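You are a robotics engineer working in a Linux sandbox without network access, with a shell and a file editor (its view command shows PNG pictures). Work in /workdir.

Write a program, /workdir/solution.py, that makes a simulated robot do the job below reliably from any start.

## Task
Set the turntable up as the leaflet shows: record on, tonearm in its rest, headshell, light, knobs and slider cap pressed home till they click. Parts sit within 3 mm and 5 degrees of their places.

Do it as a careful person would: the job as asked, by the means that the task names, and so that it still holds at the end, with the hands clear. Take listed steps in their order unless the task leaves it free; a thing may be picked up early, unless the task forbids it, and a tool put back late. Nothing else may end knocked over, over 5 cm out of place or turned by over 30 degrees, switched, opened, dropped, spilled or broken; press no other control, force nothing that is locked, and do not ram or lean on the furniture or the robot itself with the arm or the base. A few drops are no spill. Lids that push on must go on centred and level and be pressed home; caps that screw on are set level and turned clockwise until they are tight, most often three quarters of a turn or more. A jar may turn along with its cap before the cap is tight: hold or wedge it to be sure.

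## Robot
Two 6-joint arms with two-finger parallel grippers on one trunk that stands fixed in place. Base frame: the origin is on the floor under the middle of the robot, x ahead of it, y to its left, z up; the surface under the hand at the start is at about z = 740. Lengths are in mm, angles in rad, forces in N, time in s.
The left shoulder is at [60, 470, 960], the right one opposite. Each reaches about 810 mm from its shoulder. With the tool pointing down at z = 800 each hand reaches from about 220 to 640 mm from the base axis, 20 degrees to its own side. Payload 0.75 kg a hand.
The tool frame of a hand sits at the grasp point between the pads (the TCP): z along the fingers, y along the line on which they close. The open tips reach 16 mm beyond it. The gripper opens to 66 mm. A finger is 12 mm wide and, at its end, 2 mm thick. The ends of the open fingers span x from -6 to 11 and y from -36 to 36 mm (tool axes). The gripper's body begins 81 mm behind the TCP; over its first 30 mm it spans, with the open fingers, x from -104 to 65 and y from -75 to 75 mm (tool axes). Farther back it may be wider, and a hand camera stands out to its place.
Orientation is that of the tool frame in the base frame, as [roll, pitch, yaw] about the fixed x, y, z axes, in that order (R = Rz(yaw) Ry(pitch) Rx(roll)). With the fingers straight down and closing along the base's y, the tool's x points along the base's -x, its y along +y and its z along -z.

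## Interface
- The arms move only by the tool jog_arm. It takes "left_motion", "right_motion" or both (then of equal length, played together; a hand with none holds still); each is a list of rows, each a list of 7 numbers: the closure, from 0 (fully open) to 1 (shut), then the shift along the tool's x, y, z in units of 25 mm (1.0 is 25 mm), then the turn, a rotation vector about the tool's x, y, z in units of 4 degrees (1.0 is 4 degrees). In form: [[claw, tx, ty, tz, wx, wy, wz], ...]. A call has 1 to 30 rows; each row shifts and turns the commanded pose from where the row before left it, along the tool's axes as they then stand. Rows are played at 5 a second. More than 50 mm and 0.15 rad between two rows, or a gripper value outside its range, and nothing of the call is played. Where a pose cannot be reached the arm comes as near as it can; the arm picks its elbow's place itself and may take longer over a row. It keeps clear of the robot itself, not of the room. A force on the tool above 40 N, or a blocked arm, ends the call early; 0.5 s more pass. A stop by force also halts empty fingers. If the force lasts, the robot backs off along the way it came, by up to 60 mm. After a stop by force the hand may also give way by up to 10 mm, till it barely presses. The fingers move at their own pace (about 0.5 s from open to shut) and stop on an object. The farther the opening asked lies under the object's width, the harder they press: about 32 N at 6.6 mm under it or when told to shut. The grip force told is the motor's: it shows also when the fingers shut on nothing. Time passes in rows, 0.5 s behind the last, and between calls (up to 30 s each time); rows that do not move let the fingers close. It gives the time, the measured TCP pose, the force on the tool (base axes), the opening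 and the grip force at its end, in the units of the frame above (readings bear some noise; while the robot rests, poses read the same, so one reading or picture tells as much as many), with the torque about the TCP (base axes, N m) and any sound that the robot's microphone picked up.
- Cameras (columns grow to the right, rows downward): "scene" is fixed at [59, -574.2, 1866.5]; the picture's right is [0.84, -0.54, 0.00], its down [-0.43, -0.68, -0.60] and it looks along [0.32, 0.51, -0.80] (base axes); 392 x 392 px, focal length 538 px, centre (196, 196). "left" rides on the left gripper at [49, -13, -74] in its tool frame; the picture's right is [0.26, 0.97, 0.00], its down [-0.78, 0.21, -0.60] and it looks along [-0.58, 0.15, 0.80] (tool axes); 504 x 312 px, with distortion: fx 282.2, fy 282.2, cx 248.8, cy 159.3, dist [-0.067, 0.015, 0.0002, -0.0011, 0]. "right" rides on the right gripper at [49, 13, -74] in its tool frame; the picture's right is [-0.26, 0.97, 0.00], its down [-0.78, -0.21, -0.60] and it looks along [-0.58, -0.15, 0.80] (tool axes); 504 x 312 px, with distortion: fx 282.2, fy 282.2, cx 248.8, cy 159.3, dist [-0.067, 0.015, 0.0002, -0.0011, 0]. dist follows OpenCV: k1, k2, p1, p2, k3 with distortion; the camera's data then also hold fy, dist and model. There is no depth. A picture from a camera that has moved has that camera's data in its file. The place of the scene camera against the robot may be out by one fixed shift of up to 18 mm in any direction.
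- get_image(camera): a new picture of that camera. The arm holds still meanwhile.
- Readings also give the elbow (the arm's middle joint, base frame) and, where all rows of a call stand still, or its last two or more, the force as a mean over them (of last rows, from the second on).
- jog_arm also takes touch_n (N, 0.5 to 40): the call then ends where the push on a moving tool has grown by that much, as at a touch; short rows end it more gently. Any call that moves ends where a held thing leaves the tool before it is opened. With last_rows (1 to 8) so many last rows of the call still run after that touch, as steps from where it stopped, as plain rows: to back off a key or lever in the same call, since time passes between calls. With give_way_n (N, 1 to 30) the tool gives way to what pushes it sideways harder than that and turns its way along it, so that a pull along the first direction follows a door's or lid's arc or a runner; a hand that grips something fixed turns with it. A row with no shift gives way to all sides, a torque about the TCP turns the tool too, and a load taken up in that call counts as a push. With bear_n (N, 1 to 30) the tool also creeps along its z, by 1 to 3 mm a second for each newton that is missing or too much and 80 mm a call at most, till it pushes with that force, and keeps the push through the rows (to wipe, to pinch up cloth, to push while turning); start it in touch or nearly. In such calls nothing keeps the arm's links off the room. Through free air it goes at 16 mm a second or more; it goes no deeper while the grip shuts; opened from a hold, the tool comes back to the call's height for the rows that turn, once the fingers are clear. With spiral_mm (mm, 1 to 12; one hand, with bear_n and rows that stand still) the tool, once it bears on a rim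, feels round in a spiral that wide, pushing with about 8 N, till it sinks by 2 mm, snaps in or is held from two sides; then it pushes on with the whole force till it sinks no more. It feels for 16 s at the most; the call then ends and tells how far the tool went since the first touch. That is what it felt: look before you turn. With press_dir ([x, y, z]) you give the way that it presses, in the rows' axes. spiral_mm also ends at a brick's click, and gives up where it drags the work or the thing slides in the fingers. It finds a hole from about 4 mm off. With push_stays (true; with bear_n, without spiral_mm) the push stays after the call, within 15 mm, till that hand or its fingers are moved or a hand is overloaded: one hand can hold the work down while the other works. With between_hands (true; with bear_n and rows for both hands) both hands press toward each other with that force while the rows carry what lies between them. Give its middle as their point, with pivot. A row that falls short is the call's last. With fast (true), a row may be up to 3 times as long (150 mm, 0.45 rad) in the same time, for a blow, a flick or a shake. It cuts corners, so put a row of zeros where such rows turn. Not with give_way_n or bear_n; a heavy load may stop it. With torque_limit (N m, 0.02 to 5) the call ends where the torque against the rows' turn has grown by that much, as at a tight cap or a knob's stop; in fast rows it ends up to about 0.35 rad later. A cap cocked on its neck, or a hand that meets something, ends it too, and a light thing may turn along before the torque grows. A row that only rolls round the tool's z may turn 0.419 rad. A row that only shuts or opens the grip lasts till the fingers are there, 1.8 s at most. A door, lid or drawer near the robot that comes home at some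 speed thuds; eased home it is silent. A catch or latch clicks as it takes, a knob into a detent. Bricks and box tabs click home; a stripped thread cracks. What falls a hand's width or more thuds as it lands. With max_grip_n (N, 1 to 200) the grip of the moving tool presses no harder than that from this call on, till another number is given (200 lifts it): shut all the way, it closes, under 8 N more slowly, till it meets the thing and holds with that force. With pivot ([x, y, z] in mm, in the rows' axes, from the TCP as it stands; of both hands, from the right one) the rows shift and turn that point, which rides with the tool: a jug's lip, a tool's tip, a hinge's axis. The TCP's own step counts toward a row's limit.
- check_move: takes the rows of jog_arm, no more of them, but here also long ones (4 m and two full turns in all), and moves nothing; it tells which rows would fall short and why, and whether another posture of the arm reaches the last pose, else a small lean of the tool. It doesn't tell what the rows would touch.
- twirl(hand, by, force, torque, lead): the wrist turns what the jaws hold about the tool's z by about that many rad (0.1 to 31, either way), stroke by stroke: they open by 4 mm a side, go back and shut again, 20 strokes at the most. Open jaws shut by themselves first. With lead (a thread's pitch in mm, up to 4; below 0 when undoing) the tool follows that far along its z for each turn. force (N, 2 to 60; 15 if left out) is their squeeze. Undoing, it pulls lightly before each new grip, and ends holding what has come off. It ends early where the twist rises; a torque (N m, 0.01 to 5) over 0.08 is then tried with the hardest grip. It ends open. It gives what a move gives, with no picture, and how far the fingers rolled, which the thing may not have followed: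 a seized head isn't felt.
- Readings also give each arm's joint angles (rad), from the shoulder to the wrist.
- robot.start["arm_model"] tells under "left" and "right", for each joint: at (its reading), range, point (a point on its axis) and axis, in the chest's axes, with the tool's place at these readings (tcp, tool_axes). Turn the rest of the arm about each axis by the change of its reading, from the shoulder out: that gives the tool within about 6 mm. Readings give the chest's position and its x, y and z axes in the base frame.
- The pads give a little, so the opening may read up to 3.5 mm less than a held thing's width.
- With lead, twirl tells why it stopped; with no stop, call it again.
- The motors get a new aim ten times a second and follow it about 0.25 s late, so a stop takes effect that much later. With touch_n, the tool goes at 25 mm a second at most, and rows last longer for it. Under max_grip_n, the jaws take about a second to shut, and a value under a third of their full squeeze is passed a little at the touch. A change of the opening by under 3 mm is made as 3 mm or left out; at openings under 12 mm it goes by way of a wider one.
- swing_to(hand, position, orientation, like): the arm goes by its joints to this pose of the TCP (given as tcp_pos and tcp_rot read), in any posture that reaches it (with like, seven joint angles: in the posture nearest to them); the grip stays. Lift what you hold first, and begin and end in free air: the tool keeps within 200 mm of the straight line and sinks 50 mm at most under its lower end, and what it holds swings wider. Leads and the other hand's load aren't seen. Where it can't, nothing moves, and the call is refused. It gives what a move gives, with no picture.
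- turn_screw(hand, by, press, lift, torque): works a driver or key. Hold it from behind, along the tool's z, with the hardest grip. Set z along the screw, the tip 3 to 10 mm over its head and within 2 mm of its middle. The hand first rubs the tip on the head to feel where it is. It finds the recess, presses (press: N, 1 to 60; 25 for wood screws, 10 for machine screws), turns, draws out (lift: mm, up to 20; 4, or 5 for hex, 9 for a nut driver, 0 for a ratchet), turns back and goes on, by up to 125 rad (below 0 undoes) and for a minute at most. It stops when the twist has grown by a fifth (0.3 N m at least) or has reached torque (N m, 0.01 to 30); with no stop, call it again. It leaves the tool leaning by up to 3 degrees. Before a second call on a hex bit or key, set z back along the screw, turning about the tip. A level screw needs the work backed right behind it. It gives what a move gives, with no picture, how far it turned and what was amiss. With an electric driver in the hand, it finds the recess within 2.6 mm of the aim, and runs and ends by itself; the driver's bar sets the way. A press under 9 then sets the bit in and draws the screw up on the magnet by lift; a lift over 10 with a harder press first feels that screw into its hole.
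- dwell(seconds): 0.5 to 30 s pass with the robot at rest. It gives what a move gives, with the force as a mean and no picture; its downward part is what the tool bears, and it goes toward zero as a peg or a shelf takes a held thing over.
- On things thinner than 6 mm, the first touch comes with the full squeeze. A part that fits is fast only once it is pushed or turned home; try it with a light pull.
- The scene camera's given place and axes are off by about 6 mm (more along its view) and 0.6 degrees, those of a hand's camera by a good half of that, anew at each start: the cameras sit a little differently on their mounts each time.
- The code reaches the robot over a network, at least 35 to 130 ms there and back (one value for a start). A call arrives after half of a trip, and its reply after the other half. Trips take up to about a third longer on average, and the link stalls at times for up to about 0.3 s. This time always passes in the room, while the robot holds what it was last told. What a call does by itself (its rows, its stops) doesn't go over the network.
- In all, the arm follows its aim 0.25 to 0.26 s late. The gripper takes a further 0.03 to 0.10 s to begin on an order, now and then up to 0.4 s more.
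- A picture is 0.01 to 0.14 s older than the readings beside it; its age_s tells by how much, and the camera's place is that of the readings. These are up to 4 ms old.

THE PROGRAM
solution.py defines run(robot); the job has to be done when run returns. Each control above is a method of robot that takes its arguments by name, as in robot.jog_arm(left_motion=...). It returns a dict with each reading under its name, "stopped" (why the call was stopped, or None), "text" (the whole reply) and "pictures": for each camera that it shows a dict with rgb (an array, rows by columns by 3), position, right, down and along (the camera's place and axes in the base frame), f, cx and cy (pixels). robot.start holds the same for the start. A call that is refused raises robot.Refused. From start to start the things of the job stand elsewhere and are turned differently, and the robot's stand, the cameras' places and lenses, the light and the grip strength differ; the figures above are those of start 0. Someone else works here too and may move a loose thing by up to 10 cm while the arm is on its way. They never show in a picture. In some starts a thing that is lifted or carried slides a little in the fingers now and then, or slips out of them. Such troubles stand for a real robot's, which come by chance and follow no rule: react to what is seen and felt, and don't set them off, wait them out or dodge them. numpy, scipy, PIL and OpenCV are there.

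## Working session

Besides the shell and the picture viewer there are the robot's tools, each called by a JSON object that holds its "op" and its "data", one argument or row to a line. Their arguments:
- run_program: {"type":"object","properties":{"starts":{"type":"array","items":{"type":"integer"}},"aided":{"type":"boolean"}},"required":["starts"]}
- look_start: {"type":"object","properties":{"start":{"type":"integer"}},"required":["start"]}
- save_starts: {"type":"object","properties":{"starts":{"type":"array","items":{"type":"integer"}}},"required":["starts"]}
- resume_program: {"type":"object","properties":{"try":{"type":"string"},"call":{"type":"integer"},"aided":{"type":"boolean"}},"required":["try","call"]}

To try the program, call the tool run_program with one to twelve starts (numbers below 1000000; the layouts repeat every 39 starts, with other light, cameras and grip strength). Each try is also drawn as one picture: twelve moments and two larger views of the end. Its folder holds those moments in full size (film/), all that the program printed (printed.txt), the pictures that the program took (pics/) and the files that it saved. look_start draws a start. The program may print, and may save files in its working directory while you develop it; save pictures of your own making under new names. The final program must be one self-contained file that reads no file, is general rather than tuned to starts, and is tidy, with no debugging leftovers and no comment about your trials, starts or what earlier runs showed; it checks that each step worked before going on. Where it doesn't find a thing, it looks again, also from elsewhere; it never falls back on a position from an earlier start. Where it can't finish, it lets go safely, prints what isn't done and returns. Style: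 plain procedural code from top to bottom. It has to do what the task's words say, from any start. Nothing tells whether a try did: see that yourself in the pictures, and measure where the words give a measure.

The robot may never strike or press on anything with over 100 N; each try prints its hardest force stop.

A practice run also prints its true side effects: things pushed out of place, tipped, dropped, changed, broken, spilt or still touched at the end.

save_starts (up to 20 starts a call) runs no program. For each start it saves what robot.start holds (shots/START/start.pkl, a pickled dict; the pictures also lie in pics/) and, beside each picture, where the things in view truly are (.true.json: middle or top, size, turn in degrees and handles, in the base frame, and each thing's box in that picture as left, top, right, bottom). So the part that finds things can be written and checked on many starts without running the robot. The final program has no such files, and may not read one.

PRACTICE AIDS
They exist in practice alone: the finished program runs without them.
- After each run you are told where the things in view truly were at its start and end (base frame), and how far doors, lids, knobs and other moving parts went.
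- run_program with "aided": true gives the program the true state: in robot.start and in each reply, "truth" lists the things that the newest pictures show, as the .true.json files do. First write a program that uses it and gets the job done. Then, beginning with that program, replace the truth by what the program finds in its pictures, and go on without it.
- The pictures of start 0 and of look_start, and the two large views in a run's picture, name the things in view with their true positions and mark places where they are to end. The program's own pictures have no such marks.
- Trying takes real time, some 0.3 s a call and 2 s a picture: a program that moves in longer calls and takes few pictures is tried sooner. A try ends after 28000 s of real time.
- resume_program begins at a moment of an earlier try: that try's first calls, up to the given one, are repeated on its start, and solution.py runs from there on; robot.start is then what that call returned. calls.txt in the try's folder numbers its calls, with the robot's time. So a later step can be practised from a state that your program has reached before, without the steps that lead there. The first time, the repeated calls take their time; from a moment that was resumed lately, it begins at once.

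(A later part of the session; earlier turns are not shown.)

```bash
cd /workdir && ls && wc -l src/*.py && cat mk.sh && cat src/00_head.py src/10_geom.py
```

```text
aided.py
an1.py
an10.py
an11.py
an12.py
an13.py
an14.py
an15.py
an16.py
an17.py
an2.py
an3.py
an4.py
an5.py
an6.py
an7.py
an8.py
an9.py
arm0.py
ba.py
basem.py
cal8.pkl
cal9.pkl
cal9_13.pkl
cal9_19.pkl
cal9_23.pkl
d2.py
d3.py
d4.py
dbg.py
dev.py
e1.py
e2.py
e3.py
e4.py
e5.py
e6.py
e7.py
ed.py
explib.py
fing.py
g8.pkl
g8_3.pkl
g8_4.pkl
g8_5.pkl
g8_6.pkl
head.py
kin.py
lg.sh
m0.py
m1.py
m2.py
m3.py
m4.py
m5.py
m6.py
mk.sh
p0.py
p0s.py
p1.py
pics
poses8.pkl
rec.py
resume.txt
runs
sheet.py
shots
show.py
sm.sh
solution.py
src
start0
summ.py
sv.py
t1.py
t2.py
truthmap.py
v
xl.py
   81 src/00_head.py
   82 src/10_geom.py
  119 src/20_shapes.py
   69 src/25_base.py
   98 src/27_parts.py
  164 src/30_fit.py
  129 src/40_kin.py
  150 src/50_move.py
  136 src/55_travel.py
  103 src/60_sight.py
  125 src/65_find.py
   57 src/67_survey.py
  144 src/70_plan.py
  255 src/80_handle.py
 1712 total
#!/bin/bash
cat src/*.py dbg.py "$@" > solution.py && python -c "import solution;solution.run"
"""Sets the turntable up as its leaflet shows, with two arms and their hand cameras."""
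from itertools import product
from types import SimpleNamespace

import cv2
import numpy as np
from scipy.spatial import ConvexHull
from scipy.spatial.transform import Rotation

EYE = np.eye(3)
UP = EYE[2]
TABLE = 740.0

# The arms: waist, shoulder, elbow, forearm, wrist and roll.
SHOULDERS = {"left": np.array([60.0, 470, 960]), "right": np.array([60.0, -470, 960])}
JOINT_SIGNS = {"left": np.array([-1, 1, 1, -1, 1, -1]), "right": np.ones(6)}
JOINT_AXES = np.array([2, 1, 1, 2, 1, 2])
LINKS = [(offset, ((axis + 1) % 3, (axis + 2) % 3)) for axis, offset in
         zip(JOINT_AXES, [(0, 0, 0), (0, 0, 0), (59.55, 0, 300), (0, 0, 300), (0, 0, 0), (0, 0, 0)])]
HAND_LENGTH = 199.8
FULL_OPENING = 66.0
TIP = np.array([2.9, 0, 16])
STANDOFF = 42.0
VIEW_AIM = np.array([0, -0.18, 0.984])
FOREARM_RADIUS = 42.0
TRUNK_FRONT, STAND_FRONT, STAND_TOP = 90.0, 182.0, 840.0
OTHER = {"left": "right", "right": "left"}
LEAST_BEND = 0.15
MASSES = [(1, 0.8, (10, 0, 210)), (2, 0.32, (0, 0, 110)), (3, 0.41, (0, 0, -45)), (4, 0.115, (0, 0, 42)),
          (5, 0.85, (-17, 0, 112))]
COMPLIANCE = np.array([12.5, 4.4, 4.3, 18, 14, 18]) / 1e6
SAG = np.array([0, 2.6, 2.2, 9, 7, 0]) / 1000
FRICTION = np.array([4, 12.5, 7.5, 2.5, 2.5, 4]) / 1000
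ROW_UNITS = np.repeat([25, np.radians(4)], 3)

# How far off the mount, the six links and the camera may be: three shifts and three turns each.
ERROR_SPREADS = np.repeat([[3, 0.005]] + 6 * [[0.7, 0.002]] + [[3, 0.004]], 3, axis=1)
ERROR_SPREADS[range(1, 7), 3 + JOINT_AXES] = [0.02, 0.01, 0.01, 0.045, 0.045, 0.045]

# For each colour, how redness, yellowness and brightness drop at its outer edge, and how much any edge counts.
COLOURS = ["any", "dark", "light", "steel", "red", "yellow", "blue", "green", "gold", "orange", "teal", "wood"]
TINTS = np.array([[0, 0, 0, 1], [0, 0, -0.6, 0.2], [0, 0, 0.6, 0.2], [-0.3, -1, 0, 0.55], [1, 0, 0, 0.1],
                  [0, 1, 0, 0.1], [-0.3, -1, 0, 0.1], [-1, 0, 0, 0.1], [0.3, 1, 0, 0.15], [1, 0.4, 0, 0.1],
                  [-1, -0.5, 0, 0.1], [1, 0.6, 0, 0.3]], np.float32)
EDGE_NOISE = 1.5

# The ranges of hue, saturation and brightness of the things' colours, with the table at TABLE_TINT.
TABLE_TINT = np.array([1, 0.913, 0.733])
TABLE_PAINT = ((33, 0.17, 0.45), (50, 0.38, 2))
PAINTS = {"red": ((-20, 0.35, 0.25), (14, 1, 9)), "orange": ((14, 0.5, 0.3), (27, 1, 9)),
          "wood": ((25, 0.38, 0.3), (35, 0.75, 9)), "yellow": ((35, 0.42, 0.3), (62, 1, 9)),
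          "green": ((95, 0.3, 0.25), (157, 1, 9)), "teal": ((160, 0.3, 0.2), (200, 1, 9)),
          "blue": ((205, 0.3, 0.25), (245, 1, 9)), "grey": ((-30, 0, 0.2), (330, 0.15, 9)),
          "white": ((-30, 0, 0.9), (330, 0.13, 9))}

# The turntable's base, in its own frame: x toward the controls, y toward the back.
DECK = 47.0
POST, PIVOT, REST, SOCKET, TAB = (-64, 12), (58, 50), (58, -12), (4, -84), (126, -80)
KNOB_SPOTS = {"red": (126, 72), "yellow": (126, 22), "blue": (126, -28)}
DISCS = ("slipmat", "record")
STANCE_KEYS = ("tool", "pose", "back", "away", "askew", "opening")
LEG_COST = 5.0

# Spots on the table to look at, and views of the base: spot, distance, side, tilt and spin of the tool.
SURVEY = [(x, side * y) for side in (1, -1)
          for x, y in ((470, 40), (300, 100), (300, 330), (470, 460), (640, 350), (470, 240), (640, 120))]
TOUR = [((90, 0), 330, 0, 10, 0), ((60, 0), 310, 50, 15, 0), ((60, 0), 310, -50, 15, 0), ((70, 20), 300, 0, 20, 90),
        ((70, -20), 300, 0, 30, 180), ((40, 0), 290, 45, 30, 180), ((40, 0), 290, -45, 30, -90)]

JOB = SimpleNamespace()
ARMS = {}
PLACES = {}
SHAPES = {}
STOWAGE = []
PARTS = {}


class Setback(Exception):
    """A step that didn't work and may be tried again."""


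# ---------------------------------------------------------------- poses

def rot(vector):
    return cv2.Rodrigues(np.asarray(vector, float))[0]


def rx(degrees):
    return rot([np.radians(degrees), 0, 0])


def ry(degrees):
    return rot([0, np.radians(degrees), 0])


def rz(degrees):
    return rot([0, 0, np.radians(degrees)])


def pose(R=EYE, t=(0, 0, 0)):
    T = np.eye(4)
    T[:3, :3], T[:3, 3] = R, t
    return T


def shift(*t):
    return pose(EYE, np.ravel(t))


def inv(T):
    return pose(T[:3, :3].T, -T[:3, :3].T @ T[:3, 3])


def apply(T, X):
    return np.asarray(X, float) @ T[:3, :3].T + T[:3, 3]


def step_pose(v):
    """The pose of a small step: three shifts and a rotation vector."""
    return pose(rot(v[3:6]), v[:3])


def step_of(T):
    return np.r_[T[:3, 3], Rotation.from_matrix(T[:3, :3]).as_rotvec()]


def moved(T, t):
    """T shifted by t in the outer frame."""
    return shift(t) @ T


def squared_up(R):
    u, _, v = np.linalg.svd(R)
    return u @ v


def unit(v):
    v = np.asarray(v, float)
    return v / (np.linalg.norm(v, axis=-1, keepdims=True) + 1e-12)


def norm(v):
    return np.linalg.norm(v, axis=-1)


def angle_between(A, B):
    return np.degrees(norm(step_of(inv(A) @ B)[3:]))


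def heading(v):
    return np.degrees(np.arctan2(v[1], v[0]))


def wrap(degrees):
    return (degrees + 180) % 360 - 180


def carry_matrix(T):
    """Turns a small step in T's own frame into the same step in the outer frame."""
    R, t = T[:3, :3], T[:3, 3]
    return np.block([[R, np.cross(t, R.T).T], [np.zeros((3, 3)), R]])
```

```bash
cd /workdir && cat src/20_shapes.py src/25_base.py src/27_parts.py
```

```text
# ---------------------------------------------------------------- shapes
# A shape is a list of convex solids and printed lines. Each is cut into short edges that carry
# the normals of the faces beside them, a point on their inner side and the colour found there.

def cut_edges(a, b, na, nb, inner, colour, weight, printed):
    count = np.ceil(norm(b - a) / np.clip(norm(b - a) / 40, 1.5, 6)).astype(int)
    i = np.repeat(np.arange(len(a)), count)
    along = ((np.arange(len(i)) - np.repeat(np.cumsum(count) - count, count) + 0.5) / count[i])[:, None]
    return dict(mid=a[i] + along * (b - a)[i], run=((b - a) / count[:, None])[i], na=na[i], nb=nb[i],
                inner=np.broadcast_to(inner, a.shape)[i], colour=np.full(len(i), COLOURS.index(colour)),
                weight=np.full(len(i), float(weight)), printed=np.full(len(i), printed))


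def solid(points, colour, weight=1.0, T=np.eye(4), rounded=False):
    """The hull of points given in frame T. Its bounds are a box there, or a cylinder about z if rounded."""
    low, high = np.min(points, 0), np.max(points, 0)
    bounds = inv(T @ shift((low + high) / 2)), (high - low) / 2, rounded * (high - low)[:2].min() / 2
    points = apply(T, points)
    hull = ConvexHull(points)
    face, corner = np.nonzero(hull.neighbors > np.arange(len(hull.simplices))[:, None])
    na, nb = hull.equations[face, :3], hull.equations[hull.neighbors[face, corner], :3]
    bent = (na * nb).sum(1) < 0.99999
    a, b = (points[hull.simplices[face, (corner + k) % 3]][bent] for k in (1, 2))
    middle = points.mean(0)
    return dict(edges=cut_edges(a, b, na[bent], nb[bent], middle, colour, weight, False), points=points,
                planes=np.unique(hull.equations.round(5), axis=0), middle=middle,
                radius=norm(points - middle).max(), bounds=bounds, colour=colour)


def circle_points(r, z):
    a = np.linspace(0, 2 * np.pi, int(np.clip(4 * r, 24, 120)), endpoint=False)
    return np.c_[r * np.cos(a), r * np.sin(a), np.full(len(a), float(z))]


def turned(profile, colour, T=np.eye(4), weight=1.0):
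    """A solid of revolution about z, from (radius, height) pairs."""
    widest = max(r for r, _ in profile)
    ring = circle_points(widest, 0) / widest
    return solid(np.vstack([ring * r + [0, 0, z] for r, z in profile]), colour, weight, T, rounded=True)


def rod(r, z0, z1, colour, T=np.eye(4), ends=(0, 0), weight=1.0):
    """A cylinder about z, with chamfers of the given sizes at its two ends."""
    profile = {(r - ends[0], z0), (r, z0 + ends[0]), (r, z1 - ends[1]), (r - ends[1], z1)}
    return turned(sorted(profile), colour, T, weight)


def block(low, high, colour, fillet=0.0, weight=1.0, T=np.eye(4)):
    low, high = np.array(low, float), np.array(high, float)
    signs = np.array(list(product((-1, 1), repeat=3)))
    ball = unit([v for v in product(range(3), repeat=3) if max(v) == 2]) if fillet else np.zeros((1, 3))
    points = (low + high) / 2 + signs[:, None] * ((high - low) / 2 - fillet + fillet * ball)
    return solid(points.reshape(-1, 3), colour, weight, T)


def printed_lines(a, b, inner, facing, colour, weight=1.0):
    a, b = np.array(a, float), np.array(b, float)
    facing = np.broadcast_to(np.array(facing, float), a.shape)
    return dict(edges=cut_edges(a, b, facing, facing, inner, colour, weight, True))


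def printed_circle(r, z, colour, T=np.eye(4), hole=False, facing=1, weight=1.0):
    """A circle on a face across z; the colour lies inside it, or outside if it is a hole."""
    ring = circle_points(r, z)
    inner = apply(T, ring * [1.5, 1.5, 1] if hole else ring * [0.5, 0.5, 1])
    return printed_lines(apply(T, ring), apply(T, np.roll(ring, 1, 0)), inner, facing * T[:3, 2], colour, weight)


def printed_box(half_x, half_y, z, colour, T=np.eye(4), facing=1, weight=1.0):
    corners = apply(T, [(half_x, half_y, z), (-half_x, half_y, z), (-half_x, -half_y, z), (half_x, -half_y, z)])
    return printed_lines(corners, np.roll(corners, 1, 0), corners.mean(0), facing * T[:3, 2], colour, weight)


def shape(pieces, paint=None, painted=None, order=1, rests=(EYE,)):
    """A shape whose first solids have the paint. It looks the same after 1 / order of a turn about z."""
    edges = {key: np.concatenate([p["edges"][key] for p in pieces]) for key in pieces[0]["edges"]}
    edges["piece"] = np.concatenate([np.full(len(p["edges"]["mid"]), i) for i, p in enumerate(pieces)])
    solids = [p for p in pieces if "planes" in p]
    points = np.vstack([s["points"] for s in solids])
    middle = (points.min(0) + points.max(0)) / 2
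    return dict(edges=edges, solids=solids, points=points, middle=middle, radius=norm(points - middle).max(), order=order,
                paint=paint, painted=np.vstack([s["points"] for s in solids[:painted]]),
                rests=[pose(R, [0, 0, -(points @ R[2]).min()]) for R in rests])


def only_edges(piece, wanted):
    """The piece, of which only the edges at the wanted places are looked for."""
    piece["edges"]["weight"] *= wanted(*piece["edges"]["mid"].T)
    return piece


def distance_to(s, X):
    """The signed distance of points from the bounds of a solid."""
    T, half, corner = s["bounds"]
    d = np.abs(apply(T, X)) - half
    flat = d[:, :2] + corner
    across = norm(np.maximum(flat, 0)) + np.minimum(flat.max(1), 0) - corner
    return np.hypot(np.maximum(across, 0), np.maximum(d[:, 2], 0)) + np.minimum(np.maximum(across, d[:, 2]), 0)


def hidden(X, eye, solids, margin):
    """Which points are cut off from the eye by the solids, grown by the margin."""
    out = np.zeros(len(X), bool)
    ray = X - eye
    square = (ray * ray).sum(1)
    for s in solids:
        to = s["middle"] - eye
        near = norm(np.clip(ray @ to / square, 0, 1)[:, None] * ray - to) < s["radius"] + 2 * max(margin, 0)
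        near = np.flatnonzero(near & ~out)
        if len(near):
            slope = ray[near] @ s["planes"][:, :3].T
            height = s["planes"][:, :3] @ eye + s["planes"][:, 3] - margin
            t = -height / np.where(np.abs(slope) < 1e-9, 1e-9, slope)
            enter = np.where(slope <= -1e-9, t, 0).max(1)
            leave = np.where(slope > -1e-9, t, 1).min(1)
            out[near] = np.maximum(enter, 0) < np.minimum(leave, 1)
    return out


# ---------------------------------------------------------------- the hand and the turntable's base

def finger_shape(width):
    """The two fingers in the tool's frame. Only the edges that stand against the background are looked for."""
    pieces = []
    for side in (-1, 1):
        def across(points):
            return (np.array(points) + [0, width / 2, 0]) * [1, side, 1]

        def on_outline(x, y, z):
            return (z > 15.9) | (z > -30) & ((x > 0) == (side * y - width / 2 > 0.85 + 0.27 * (16 - z)))

        corners = [*product((-2.1, 7.9), (0, 1.7), [16]), *product((-24, 20), (6.1, 28.7), [-45])]
        pieces.append(only_edges(solid(across(corners), "dark"), on_outline))
        ring = circle_points(10, 0)[:, [0, 2, 1]]
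        boss = [ring + (x, y, z) for x, z in ((17, -50), (19, -66)) for y in (5, 28)]
        pieces.append(solid(across(np.vstack(boss + [[(-24, 6, -45), (-24, 29, -45)]])), "dark", 0))
    return shape(pieces)


def hand_spheres(hand, width):
    """Spheres (x, y, z, radius) that cover the hand, with a margin that grows away from the fingertips."""
    spheres = []
    for z, side in product((16, 12, 8, 3, -3, -10, -18, -27, -36, -45), (-1, 1)):
        back = (16 - z) / 61
        for x, y in product((-2.1 - 20 * back, 2.9 - 5 * back, 7.9 + 10 * back), (8 * back, 1.7 + 25 * back)):
            spheres.append((x, side * (width / 2 + y), z, 0.3 + 4 * back))
    spheres += [(x, side * (width / 2 + 17), z, 17) for x, z, side in product((-12, 14), (-56, -74), (-1, 1))]
    spheres += [(x, y, -97, 21) for x, y in product((-8, 8), range(-60, 61, 20))]
    spheres += [(x, y, -112, 29) for x, y in product((-45, -66, -87), (-6, 6))]
    spheres += [(*ARMS[hand].camera[:2, 3], -90, 22), (28, 0, -102, 22)]
    spheres += [(0, 0, z, 38) for z in (-130, -165, -200)]
    return np.array(spheres, float)


def base_shape():
    body = block((-160, -110, 0), (160, 110, DECK), "dark", fillet=6.3, weight=0.5)
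    pieces = [only_edges(body, lambda x, y, z: z > 12)]
    for colour, spot in KNOB_SPOTS.items():
        T = shift(*spot, DECK)
        pieces += [printed_circle(15.5, 0, colour, T), printed_circle(11.9, 0, colour, T, hole=True),
                   rod(2.95, 2, 14.5, "any", T, (0, 0.6), 0.5)]
    T = shift(*PIVOT, DECK)
    pieces += [rod(17, 0, 11.8, "dark", T, (0, 0.7), 0.5), rod(3.95, 11.8, 26.7, "any", T, (0, 0.8), 0.5)]
    T = shift(*SOCKET, DECK)
    pieces += [rod(8.95, 0, 12.2, "any", T, (0, 0.5)), printed_circle(3.3, 12.2, "light", T, hole=True, weight=0.5)]
    T = shift(*POST, DECK)
    pieces += [printed_circle(12, 1.9, "light", T), rod(4.9, 1.9, 17.8, "gold", T, (0, 0.8))]
    T = shift(*REST, DECK)
    pieces += [block((-7.8, -3.9, 0), (7.8, 3.9, 26.6), "dark", weight=0.5, T=T)]
    pieces += [block((x, -3.9, 26.6), (x + 3.2, 3.9, 33.6), "dark", weight=0.5, T=T) for x in (-7.8, 4.6)]
    T = shift(*TAB, DECK)
    pieces += [block((-3.9, -0.95, 0), (3.9, 0.95, 11.7), "any", weight=0.5, T=T),
               printed_box(20, 2, 0, "dark", T, weight=0.5)]
    return shape(pieces)


def bystander_shapes():
    """The things that stay where they are."""
    rack = [block((-70, -55, 0), (70, 55, 8), "wood")]
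    rack += [block((-70, y - 3, 8), (70, y + 3, 40), "wood") for y in (-35, -23, 23, 35)]
    tray = [block((-30, -55, 0), (30, 55, 16), "wood"), printed_circle(3.5, 16, "dark", shift(0, 30, 0))]
    tray += [block((x, -37, 16), (x + 5.7, -15, 19.5), "any", weight=0.5) for x in (-15.7, 10)]
    leaflet = [block((-210, 0, 0), (210, 3, 302), "light", T=shift(0, -98, 3) @ pose(rx(-29))),
               block((-190, 20, 0), (190, 96, 190), "any", weight=0)]
    unseen = [block((150, -600, 0), (900, 600, 190), "any"), block((590, -400, 0), (900, 400, 270), "any")]
    return {"unseen": shape(unseen), "rack": shape(rack), "tray": shape(tray, "wood", 1), "leaflet": shape(leaflet)}


# ---------------------------------------------------------------- the parts
# Each part's frame has z up as the part is to sit; the counterweight's z is its bore.

def grips(point, closing, approach, width, reach, tilts=np.arange(-180, 180, 7.5), sides=(1, -1), cost=0.0):
    """Ways to hold a part at a point: the fingertips reach so far beyond it, tilted about the closing line."""
    found = []
    for tilt, side in product(tilts, sides):
        y, z = side * unit(closing), rot(unit(closing) * np.radians(tilt)) @ approach
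        R = np.c_[np.cross(y, z), y, z]
        found.append((pose(R, point - R @ (TIP - [0, 0, reach])), width, cost, np.array(point, float)))
    return found


def add_part(name, paint, pieces, holds, seat, engaged, way=-UP, order=1, flips=False, rests=(EYE,), clicks=False,
             hover=12, nose=(0, 0, 0), host=None, painted=None):
    """Notes a part, which is pushed home the given way."""
    form = SHAPES[name] = shape(pieces, paint, painted, order, rests)
    turns = [pose(rz(360 * k / order)) for k in range(order)]
    turns += [T @ shift(form["middle"]) @ pose(rx(180)) @ shift(-form["middle"]) for T in turns if flips]
    tools, widths, costs, points = map(np.array, zip(*holds))
    PARTS[name] = SimpleNamespace(
        holds=tools, widths=widths, costs=costs, points=points, turns=np.array(turns), round=order > 6, seat=seat,
        engaged=engaged, way=np.array(way, float), clicks=clicks, hover=hover, nose=nose, host=host)


def platter_pieces():
    pieces = [dict(edges=only_edges(rod(75, 0, 14.7, "any"), lambda x, y, z: z < 14)["edges"])]
    for inner, outer, count in ((62, 75, 24), (19.4, 27.7, 12)):
        pieces += [printed_circle(outer, 15, "any"), printed_circle(inner, 15, "any", hole=True)]
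        half = inner * np.tan(np.pi / count)
        pieces += [block((inner, -half, 0), (outer - 0.6, half, 15), "any", weight=0, T=pose(rz(360 * k / count)))
                   for k in range(count)]
    return pieces + [only_edges(block((27, -5.4, 0), (62.5, 5.4, 14.8), "any", T=pose(rz(angle))),
                                lambda x, y, z: np.abs(np.hypot(x, y) - 45) < 16) for angle in (0, 120, 240)]


def disc_pieces(radius, colour, circles):
    return [rod(radius, 0, 2, colour)] + [printed_circle(r, z, ink, hole=hole, facing=z - 1)
                                          for r, ink, hole in circles for z in (0, 2)]


def describe_parts():
    """The parts in the leaflet's order."""
    X, Y, down, lengthwise = EYE[0], EYE[1], -UP, pose(rx(-90))
    post, tube = shift(*POST, DECK + 2), shift(*PIVOT, DECK + 30.8)
    upright = np.arange(-67.5, 68, 7.5)

    add_part("hub", "yellow", [rod(26, 0, 4, "gold"), rod(17.9, 4, 19, "any", ends=(0, 0.6)), printed_circle(17.3, 19, "any"),
                     rod(3.5, 19, 41.5, "any", ends=(0, 0.6))],
             grips((0, 0, 13), Y, down, 36, 6, sides=[1]), post, 16, order=36)
    add_part("platter", "grey", platter_pieces(), grips((0, 0, 9), Y, down, 55.4, 6, np.arange(-15, 53, 7.5)),
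             post @ shift(0, 0, 4), 15, order=3, flips=True, hover=35, host="hub")
    PARTS["platter"].round = True
    add_part("slipmat", "teal", disc_pieces(83.7, "teal", [(3.6, "teal", True), (50, "light", True), (54.8, "light", False),
                                                   (70.3, "light", True), (75, "light", False)]),
             grips((76, 0, 1), UP, -X, 2, 7, [0], [1]), post @ shift(0, 0, 19), 13, order=36, flips=True, rests=(rx(90), EYE), host="hub")
    add_part("adapter", "orange", [turned([(18.4, 0), (18.7, 0.3), (18.7, 11), (15.8, 16)], "orange"),
                         printed_circle(15.8, 16, "any"), printed_circle(3.6, 16, "any", hole=True),
                         printed_circle(3.6, 0, "any", hole=True, facing=-1)],
             grips((0, 0, 8), Y, down, 37.4, 4, sides=[1]), post @ shift(0, 0, 21), 21, order=36, host="hub")
    add_part("record", "red", [rod(44, 0, 2, "red", weight=0)] + disc_pieces(87.4, "dark", [(19.3, "red", True), (44, "red", False)]),
             grips((79.5, 0, 1), UP, -X, 2, 7, [0], [1]), post @ shift(0, 0, 21), 11, order=36, flips=True, rests=(rx(90), EYE), host="adapter", painted=1)

    T = shift(0, 0, 19) @ lengthwise
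    add_part("tonearm", "grey", [rod(14, 0, 27.1, "any", ends=(0.7, 0.9)), rod(4, -84.2, -13.4, "any", T),
                         rod(6.25, -100, -84.2, "any", T, (0.3, 0.3)), rod(4.5, 13.4, 49, "any", T, (0, 0.5)),
                         printed_circle(3.15, -100, "dark", T, facing=-1, weight=2)],
             [hold for turn in (0, -25, 25) for hold in
              grips((0, 0, 16), rz(turn) @ X, down, 28, 8, upright, cost=abs(turn) / 40)],
             shift(*PIVOT, DECK + 11.8), 15)
    add_part("counterweight", "grey", [rod(14, -8, 8, "any", ends=(0.6, 0.6))] +
             [printed_circle(4.5, 8 * side, "dark", facing=side) for side in (1, -1)],
             grips((0, 0, 0), Y, X, 28, 5, np.arange(-90, 91, 7.5), [1]), tube @ shift(0, 28, 0) @ lengthwise, 29, way=-Y,
             order=36, flips=True, hover=7, host="tonearm")
    add_part("headshell", "red", [block((-9, -46.2, 2), (9, -6.2, 4.3), "red"), block((-7.8, -41.7, -12.5), (7.8, -11.2, 2), "red"),
                           rod(5.55, -6.2, 0, "any", lengthwise), rod(3, 0, 9.9, "gold", lengthwise, (0, 0.5)),
                           block((9, -40, 3.8), (21.5, -36.7, 4.8), "any")],
             grips((0, -21, -1), X, down, 18, 6, upright), tube @ shift(0, -100, 0), 10, way=Y, clicks=True, hover=8, nose=(0, 10, 0), host="tonearm", painted=2)

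    for colour, spot in KNOB_SPOTS.items():
        add_part(colour + " knob", colour, [rod(10.55, 0, 18.8, colour, ends=(0, 0.7)), printed_circle(6.6, 19, colour, hole=True)],
                 grips((0, 0, 11.5), Y, down, 21, 6, sides=[1]) + grips((0, 0, 14), Y, down, 21, 4, upright, [1], 1.5),
                 shift(*spot, DECK + 1), 13.5, order=36, clicks=True)
    add_part("cap", "green", [block((-7.2, -11.1, 0), (7.2, 11.1, 17), "green", 2.2), printed_box(1.1, 9.1, 17, "light"),
                     printed_box(4.6, 1.25, 0, "dark", facing=-1)],
             grips((0, 0, 9.5), Y, down, 22, 3, sides=[1]) + grips((0, 0, 10), X, down, 14.4, 4, sides=[1]) +
             grips((0, 0, 8.5), UP, X, 17, 3), shift(*TAB, DECK + 2), 10, order=2, rests=(ry(90), EYE), clicks=True)
    add_part("light", "white", [rod(6.85, 0, 40, "any", ends=(0.5, 0.7)), rod(3, -10.8, 0, "gold", ends=(0.5, 0)),
                       dict(edges=only_edges(rod(6.9, 27.2, 34.3, "blue"), lambda x, y, z: np.abs(z - 30.7) > 3)["edges"])],
             grips((0, 0, 22), Y, down, 13.7, 2.5, sides=[1]) + grips((0, 0, 14.6), UP, X, 51, 2.5, [0], cost=1.5),
             shift(*SOCKET, DECK + 12.2), 11, order=36, rests=(ry(90),), clicks=True, nose=(0, 0, -11), painted=1)

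    for name in DISCS:
        SHAPES[name]["rests"][0][2, 3] += 8
        STOWAGE.extend((name, "rack", shift(0, y, 0) @ SHAPES[name]["rests"][0]) for y in (-28, 30))
    STOWAGE.append(("counterweight", "tray", shift(0, -25.5, 30) @ lengthwise))
```

```bash
cd /workdir && cat src/30_fit.py src/40_kin.py
```

```text
# ---------------------------------------------------------------- fitting shapes to pictures

def project(view, X):
    z = np.maximum(X[..., 2], 1e-3)
    x, y = X[..., 0] / z, X[..., 1] / z
    k1, k2, p1, p2, _ = view["dist"]
    r2 = np.minimum(x * x + y * y, 4)
    s = 1 + r2 * (k1 + r2 * k2)
    return np.stack([view["f"] * (x * s + 2 * p1 * x * y + p2 * (r2 + 2 * x * x)) + view["cx"],
                     view["fy"] * (y * s + p1 * (r2 + 2 * y * y) + 2 * p2 * x * y) + view["cy"]], -1)


def rays(view, pixels):
    K = np.array([[view["f"], 0, view["cx"]], [0, view["fy"], view["cy"]], [0, 0, 1]])
    xy = cv2.undistortPoints(np.asarray(pixels, float).reshape(-1, 1, 2), K, view["dist"]).reshape(-1, 2)
    return np.c_[xy, np.ones(len(xy))]


def in_picture(view, pixels, border=2):
    h, w = view["rgb"].shape[:2]
    return ((pixels >= border) & (pixels <= [w - 1 - border, h - 1 - border])).all(-1)


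def pick_pixels(image, pixels, way=cv2.INTER_LINEAR):
    maps = pixels.astype(np.float32).reshape(-1, pixels.shape[-2], 2)
    out = cv2.remap(image, maps, None, way, borderMode=cv2.BORDER_REPLICATE)
    return out.reshape(pixels.shape[:-1] + image.shape[2:])


def outline(view, form, T, blockers=(), most=700):
    """Samples of the visible outline of a shape whose pose in the camera's frame is T."""
    e = form["edges"]
    eye = inv(T)[:3, 3]
    sight = eye - e["mid"]
    a, b = (e["na"] * sight).sum(1), (e["nb"] * sight).sum(1)
    i = np.flatnonzero(np.where(e["printed"], a > 0.12 * norm(sight), a * b < 0) & (e["weight"] > 0))
    Y = apply(T, e["mid"][i])
    at = project(view, Y)
    keep = (Y[:, 2] > 15) & in_picture(view, at, 3)
    i, Y, at = i[keep], Y[keep], at[keep]
    run = project(view, Y + e["run"][i] @ T[:3, :3].T) - at
    length = norm(run)
    gap = max(2.0, length.sum() / most)
    keep = np.diff(np.floor(np.cumsum(length) / gap), prepend=0) > 0
    keep[keep] = ~hidden(e["mid"][i[keep]], eye, form["solids"], -0.25)
    for other, T_other, margin in blockers:
        back = inv(T_other)
        keep[keep] = ~hidden(apply(back, Y[keep]), back[:3, 3], other["solids"], margin)
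    i, Y, at, run = i[keep], Y[keep], at[keep], run[keep]
    normal = unit(run[:, ::-1] * [1, -1])
    inward = project(view, Y + 0.2 * unit(e["inner"][i] - e["mid"][i]) @ T[:3, :3].T) - at
    normal *= np.where((inward * normal).sum(1) > 0, -1, 1)[:, None]
    return dict(X=e["mid"][i], at=at, normal=normal, colour=e["colour"][i], piece=e["piece"][i],
                weight=e["weight"][i])


def tint(rgb):
    """Redness, yellowness and the logarithm of brightness."""
    r, g, b = np.moveaxis(np.maximum(rgb, 0), -1, 0)
    level = (r + g + b) / 3 + 25
    return np.stack([(r - g) / level, ((r + g) / 2 - b) / level, np.log(level - 15)], -1)


def edge_score(change, level, tint_change, colour):
    """How much a change of colour, from inside to outside, looks like the edge of that colour."""
    size = norm(change)
    hint = TINTS[colour]
    gate = np.clip(hint[..., 3] - 6 * (tint_change * hint[..., :3]).sum(-1), 0.03, 1)
    return gate * size / (size + 0.2 * level + 10)


def edge_candidates(view, line, reach):
    """Offsets and scores of the edges that lie across each sample of an outline."""
    s = np.arange(-reach - 1.5, reach + 1.51, 0.5)
    along = line["normal"][:, None, ::-1] * [1, -1]
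    at = line["at"][:, None] + s[:, None] * line["normal"][:, None]
    profile = sum(pick_pixels(view["image"], at + k * along, cv2.INTER_CUBIC) for k in (-1, 0, 1)) / 3
    change = (profile[:, 3:-1] + profile[:, 4:] - profile[:, 1:-3] - profile[:, :-4]) * 0.6
    tints = tint(profile)
    score = edge_score(change, norm(profile[:, 2:-2]), tints[:, 4:] - tints[:, :-4], line["colour"][:, None])
    size = norm(change)
    before, here, after = size[:, :-2], size[:, 1:-1], size[:, 2:]
    peak = (here >= before) & (here > after)
    offset = s[3:-3] + 0.25 * (before - after) / np.minimum(before - 2 * here + after, -1e-6) * peak
    return offset, score[:, 1:-1] * peak


def pixel_motion(view, T, X):
    """How the pictures of points move with a small step of their shape."""
    at = project(view, apply(T, X))
    ways = [np.broadcast_to(a, X.shape) for a in EYE] + [np.cross(a, X) for a in EYE]
    return np.stack([(project(view, apply(T, X + 1e-3 * way)) - at) * 1e3 for way in ways], -1)


def search(view, form, T, spread, blockers=(), tries=2500, keep=1):
    """The best poses near T, drawn at random with the given spread and narrowed down."""
    line = outline(view, form, T, blockers, most=160)
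    if len(line["X"]) < 12:
        return [T]
    if "slopes" not in view:
        soft = cv2.GaussianBlur(view["image"], (0, 0), 1.1)
        both = np.dstack([soft, tint(soft)])
        view["slopes"] = 3 * np.gradient(both, axis=1), 3 * np.gradient(both, axis=0), norm(soft)
    dx, dy, level = view["slopes"]
    motion = pixel_motion(view, T, line["X"]) @ spread
    nx, ny = line["normal"].T[:, None, :, None].astype(np.float32)

    def rate(z):
        at = np.rint(line["at"] + np.einsum("nij,kj->kni", motion, z)).astype(int)
        seen = in_picture(view, at)
        u, v = np.moveaxis(at * seen[..., None], -1, 0)
        change = dx[v, u] * nx + dy[v, u] * ny
        score = edge_score(change[..., :3], level[v, u], change[..., 3:], line["colour"])
        return np.where(seen, score, 0.1) @ line["weight"] / line["weight"].sum() - 0.004 * (z * z).sum(1)

    rng = np.random.default_rng(0)
    z = rng.normal(size=(tries, spread.shape[1]))
    score = np.concatenate([rate(part) for part in np.array_split(z, tries // 400 + 1)])
    best = np.argsort(-score)[:12]
    z, score = z[best], score[best]
    for size in (0.4, 0.25, 0.15, 0.1, 0.05):
        trial = z[:, None] + size * rng.normal(size=(len(z), 30, z.shape[1]))
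        trial[:, 0] = z
        rating = rate(trial.reshape(-1, z.shape[1])).reshape(len(z), -1)
        z, score = trial[np.arange(len(z)), rating.argmax(1)], rating.max(1)
    found = []
    for k in np.argsort(-score):
        if all(norm(motion @ (z[k] - other)).mean() > 3 for other in found):
            found.append(z[k])
    return [T @ step_pose(spread @ x) for x in found[:keep]]


def refine(view, form, T, prior, spread, blockers=(), widths=(2.5, 1.2, 0.7)):
    """Draws the shape's outline onto the picture's edges. Steps from the prior pose are spread @ z."""
    z = np.linalg.lstsq(spread, step_of(inv(prior) @ T), rcond=None)[0]
    result = dict(T=T, support=0.0, count=0, evidence=0.0, information=np.zeros((6, 6)))
    for width in widths:
        T = prior @ step_pose(spread @ z)
        line = outline(view, form, T, blockers)
        if len(line["X"]) < 10:
            return dict(result, support=0.0, evidence=0.0)
        offset, score = edge_candidates(view, line, np.ceil(2.5 * width))
        J = np.einsum("ni,nij->nj", line["normal"], pixel_motion(view, T, line["X"]))
        A, z0, rows = J @ spread, z, np.arange(len(J))
        for w in (width, width, 0.8 * width, 0.7 * width, 0.7 * width):
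            miss = offset - (A @ (z - z0))[:, None]
            likely = score ** 2 * np.exp(-0.5 * (miss / w) ** 2)
            best = likely.argmax(1)
            weight = line["weight"] * likely[rows, best] / (likely[rows, best] + 0.06) / (EDGE_NOISE * max(w, 0.6)) ** 2
            z = z + np.linalg.solve((A.T * weight) @ A + np.eye(len(z)), (A.T * weight) @ miss[rows, best] - z)
        hit = (score * (np.abs(offset - (A @ (z - z0))[:, None]) < 1.0)).max(1)
        good = np.clip((hit - 0.1) / 0.2, 0, 1)
        result = dict(T=prior @ step_pose(spread @ z), support=good @ line["weight"] / line["weight"].sum(),
                      count=len(J), evidence=(good - 0.4) @ line["weight"], information=(J.T * weight) @ J,
                      line=line, good=good, miss=miss[rows, best], surprise=norm(z))
    return result


def fit(view, form, T, spread, blockers=(), tries=2500, keep=2):
    """The pose of a shape in the camera's frame, from a guess T that is known to within the spread."""
    starts = search(view, form, T, spread, blockers, tries, keep)
    return max((refine(view, form, start, T, spread, blockers) for start in starts), key=lambda r: r["evidence"])


# ---------------------------------------------------------------- the arms' geometry

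def link_frames(hand, q, true=True):
    """The frames of the six links and of the tool: as they truly stand, or as the motors read."""
    q = np.asarray(q, float) * JOINT_SIGNS[hand]
    errors = ARMS[hand].error_poses if true else [np.eye(4)] * 7
    T, frames = shift(SHOULDERS[hand]) @ errors[0], []
    for j, (offset, (a, b)) in enumerate(LINKS):
        joint = np.tile(shift(offset), q.shape[:-1] + (1, 1))
        joint[..., a, a] = joint[..., b, b] = np.cos(q[..., j])
        joint[..., b, a], joint[..., a, b] = np.sin(q[..., j]), -np.sin(q[..., j])
        T = T @ joint @ errors[j + 1]
        frames.append(T)
    return np.stack(frames + [T @ shift(0, 0, HAND_LENGTH)], -3)


def tool_pose(hand, q=None, true=True):
    return link_frames(hand, ARMS[hand].q if q is None else q, true)[..., 6, :, :]


def joint_axes(hand, frames):
    axes = np.stack([frames[..., j, :3, axis] for j, axis in enumerate(JOINT_AXES)], -2)
    return axes * JOINT_SIGNS[hand][:, None]


def jacobian(hand, q, point=(0, 0, 0)):
    """How a point of the tool moves and turns with each joint, in the robot's axes."""
    frames = link_frames(hand, q)
    axes = joint_axes(hand, frames)
    lever = (frames[..., 6:, :3, :] @ np.r_[point, 1]) - frames[..., :6, :3, 3]
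    return np.swapaxes(np.concatenate([np.cross(axes, lever), axes], -1), -1, -2)


def gap_between(A, B, point=(0, 0, 0)):
    """The shift of a point and the turn that lead from pose A to pose B, in the outer axes."""
    return np.r_[apply(B, point) - apply(A, point), step_of(B @ inv(A))[3:]]


def rough_joints(hand, T, wrist_side):
    """Joint readings for tool poses, good to a few mm, with the wrist bent to one side; NaN out of reach."""
    arm = ARMS[hand]
    T = inv(shift(SHOULDERS[hand]) @ arm.error_poses[0]) @ T
    x, y, z = np.moveaxis(T[..., :3, 3] - HAND_LENGTH * T[..., :3, 2], -1, 0)
    upper, fore = norm(LINKS[2][0]), norm(LINKS[3][0])
    crook = np.arctan2(LINKS[2][0][0], LINKS[2][0][2])
    cosine = (x * x + y * y + z * z - upper ** 2 - fore ** 2) / (2 * upper * fore)
    bend = np.where(np.abs(cosine) < np.cos(LEAST_BEND), np.arccos(np.clip(cosine, -1, 1)), np.nan)
    waist = np.arctan2(y, x)
    lean = np.arctan2(np.hypot(x, y), z) - np.arctan2(fore * np.sin(bend), upper + fore * np.cos(bend))
    c, s = np.cos(lean + bend), np.sin(lean + bend)
    forearm_axes = np.array([[np.cos(waist) * c, np.sin(waist) * c, -s], [-np.sin(waist), np.cos(waist), 0 * s],
                             [np.cos(waist) * s, np.sin(waist) * s, c]])
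    M = np.einsum("ij...,...jk->ik...", forearm_axes, T[..., :3, :3])
    q = np.stack([waist, lean - crook, bend + crook, np.arctan2(wrist_side * M[1, 2], wrist_side * M[0, 2]),
                  wrist_side * np.arccos(np.clip(M[2, 2], -1, 1)),
                  np.arctan2(wrist_side * M[2, 1], -wrist_side * M[2, 0])], -1)
    return (q - arm.errors[range(1, 7), 3 + JOINT_AXES]) * JOINT_SIGNS[hand]


def exact_joints(hand, T, q):
    """The joint readings near q at which the tool stands at T."""
    scale = np.repeat([1, 200], 3)
    for _ in range(4):
        J = jacobian(hand, q) * scale[:, None]
        step = np.linalg.solve(J.T @ J + np.eye(6), J.T @ (gap_between(tool_pose(hand, q), T) * scale))
        q = q + step * min(1, 0.3 / (np.abs(step).max() + 1e-9))
    return q


def joint_room(hand, q):
    """How far the joints are from their limits and the wrist from standing straight."""
    low, high = ARMS[hand].limits.T
    room = np.minimum(np.minimum(q - low, high - q).min(-1), np.abs(q[..., 4]) - 0.15)
    return np.nan_to_num(room, nan=-1)


def sag(hand, q):
    """How far the joints give under the arm's own weight."""
    frames = link_frames(hand, q)
    axes, torque = joint_axes(hand, frames), 0
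    for link, mass, middle in MASSES:
        lever = frames[..., link, None, :3, :] @ np.r_[middle, 1] - frames[..., :6, :3, 3]
        torque = torque - 9.81e-3 * mass * np.cross(axes, lever)[..., 2] * (np.arange(6) <= link)
    return torque * SAG


def camera_pose(hand):
    """Where the camera truly sits in the tool's frame."""
    return ARMS[hand].camera @ ARMS[hand].error_poses[7]


def sighting_slopes(hand, q, stand):
    """How the seen pose of a stand of the base (or of the fingers, for None) changes with the unknowns."""
    frames = link_frames(hand, q)
    eye = frames[6] @ camera_pose(hand)
    thing = frames[6] if stand is None else JOB.stands[stand]
    arm_slopes = np.zeros((6, 2, 8, 6))
    for k, frame in enumerate([shift(SHOULDERS[hand]), *frames[:6], eye]):
        if stand is not None or k == 7:
            arm_slopes[:, list(ARMS).index(hand), k] = -carry_matrix(inv(thing) @ frame)
    stand_slopes = np.zeros((6, len(JOB.stands), 3))
    if stand is not None:
        stand_slopes[:, stand] = np.eye(6)[:, [0, 1, 5]]
    noise = carry_matrix(inv(thing) @ frames[6]) * np.repeat([0.15, 0.0005], 3)
    return inv(eye) @ thing, np.c_[arm_slopes.reshape(6, -1), stand_slopes.reshape(6, -1)], noise @ noise.T


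def calibrate():
    """Fits the errors of the arms' mounts, links and cameras to all sightings of the fingers and of the base."""
    weights = 1 / np.r_[np.tile(ERROR_SPREADS.ravel(), 2), np.tile([30, 30, 0.15], len(JOB.stands))] ** 2
    for turn in range(4):
        errors = np.ravel([arm.errors for arm in ARMS.values()])
        H, pull = np.diag(weights), -weights * np.r_[errors, np.zeros(3 * len(JOB.stands))]
        for s in JOB.sightings:
            expected, A, noise = sighting_slopes(s["hand"], s["q"], s["stand"])
            miss = step_of(inv(s["T"]) @ expected)
            W = np.linalg.inv(np.linalg.inv(s["information"] + 1e-6 * np.eye(6)) + noise)
            s["misfit"] = miss @ W @ miss
            W = W / (1 + s["misfit"] / 30) if turn > 1 else W
            H, pull = H + A.T @ W @ A, pull - A.T @ W @ miss
        step = np.linalg.solve(H, pull)
        for arm, change in zip(ARMS.values(), step[:len(errors)].reshape(2, 8, 6)):
            arm.errors = arm.errors + change
            arm.error_poses = [step_pose(e) for e in arm.errors]
        JOB.stands = [T @ step_pose([dx, dy, 0, 0, 0, yaw])
                      for T, (dx, dy, yaw) in zip(JOB.stands, step[len(errors):].reshape(-1, 3))]
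    JOB.doubt = np.linalg.inv(H)
```

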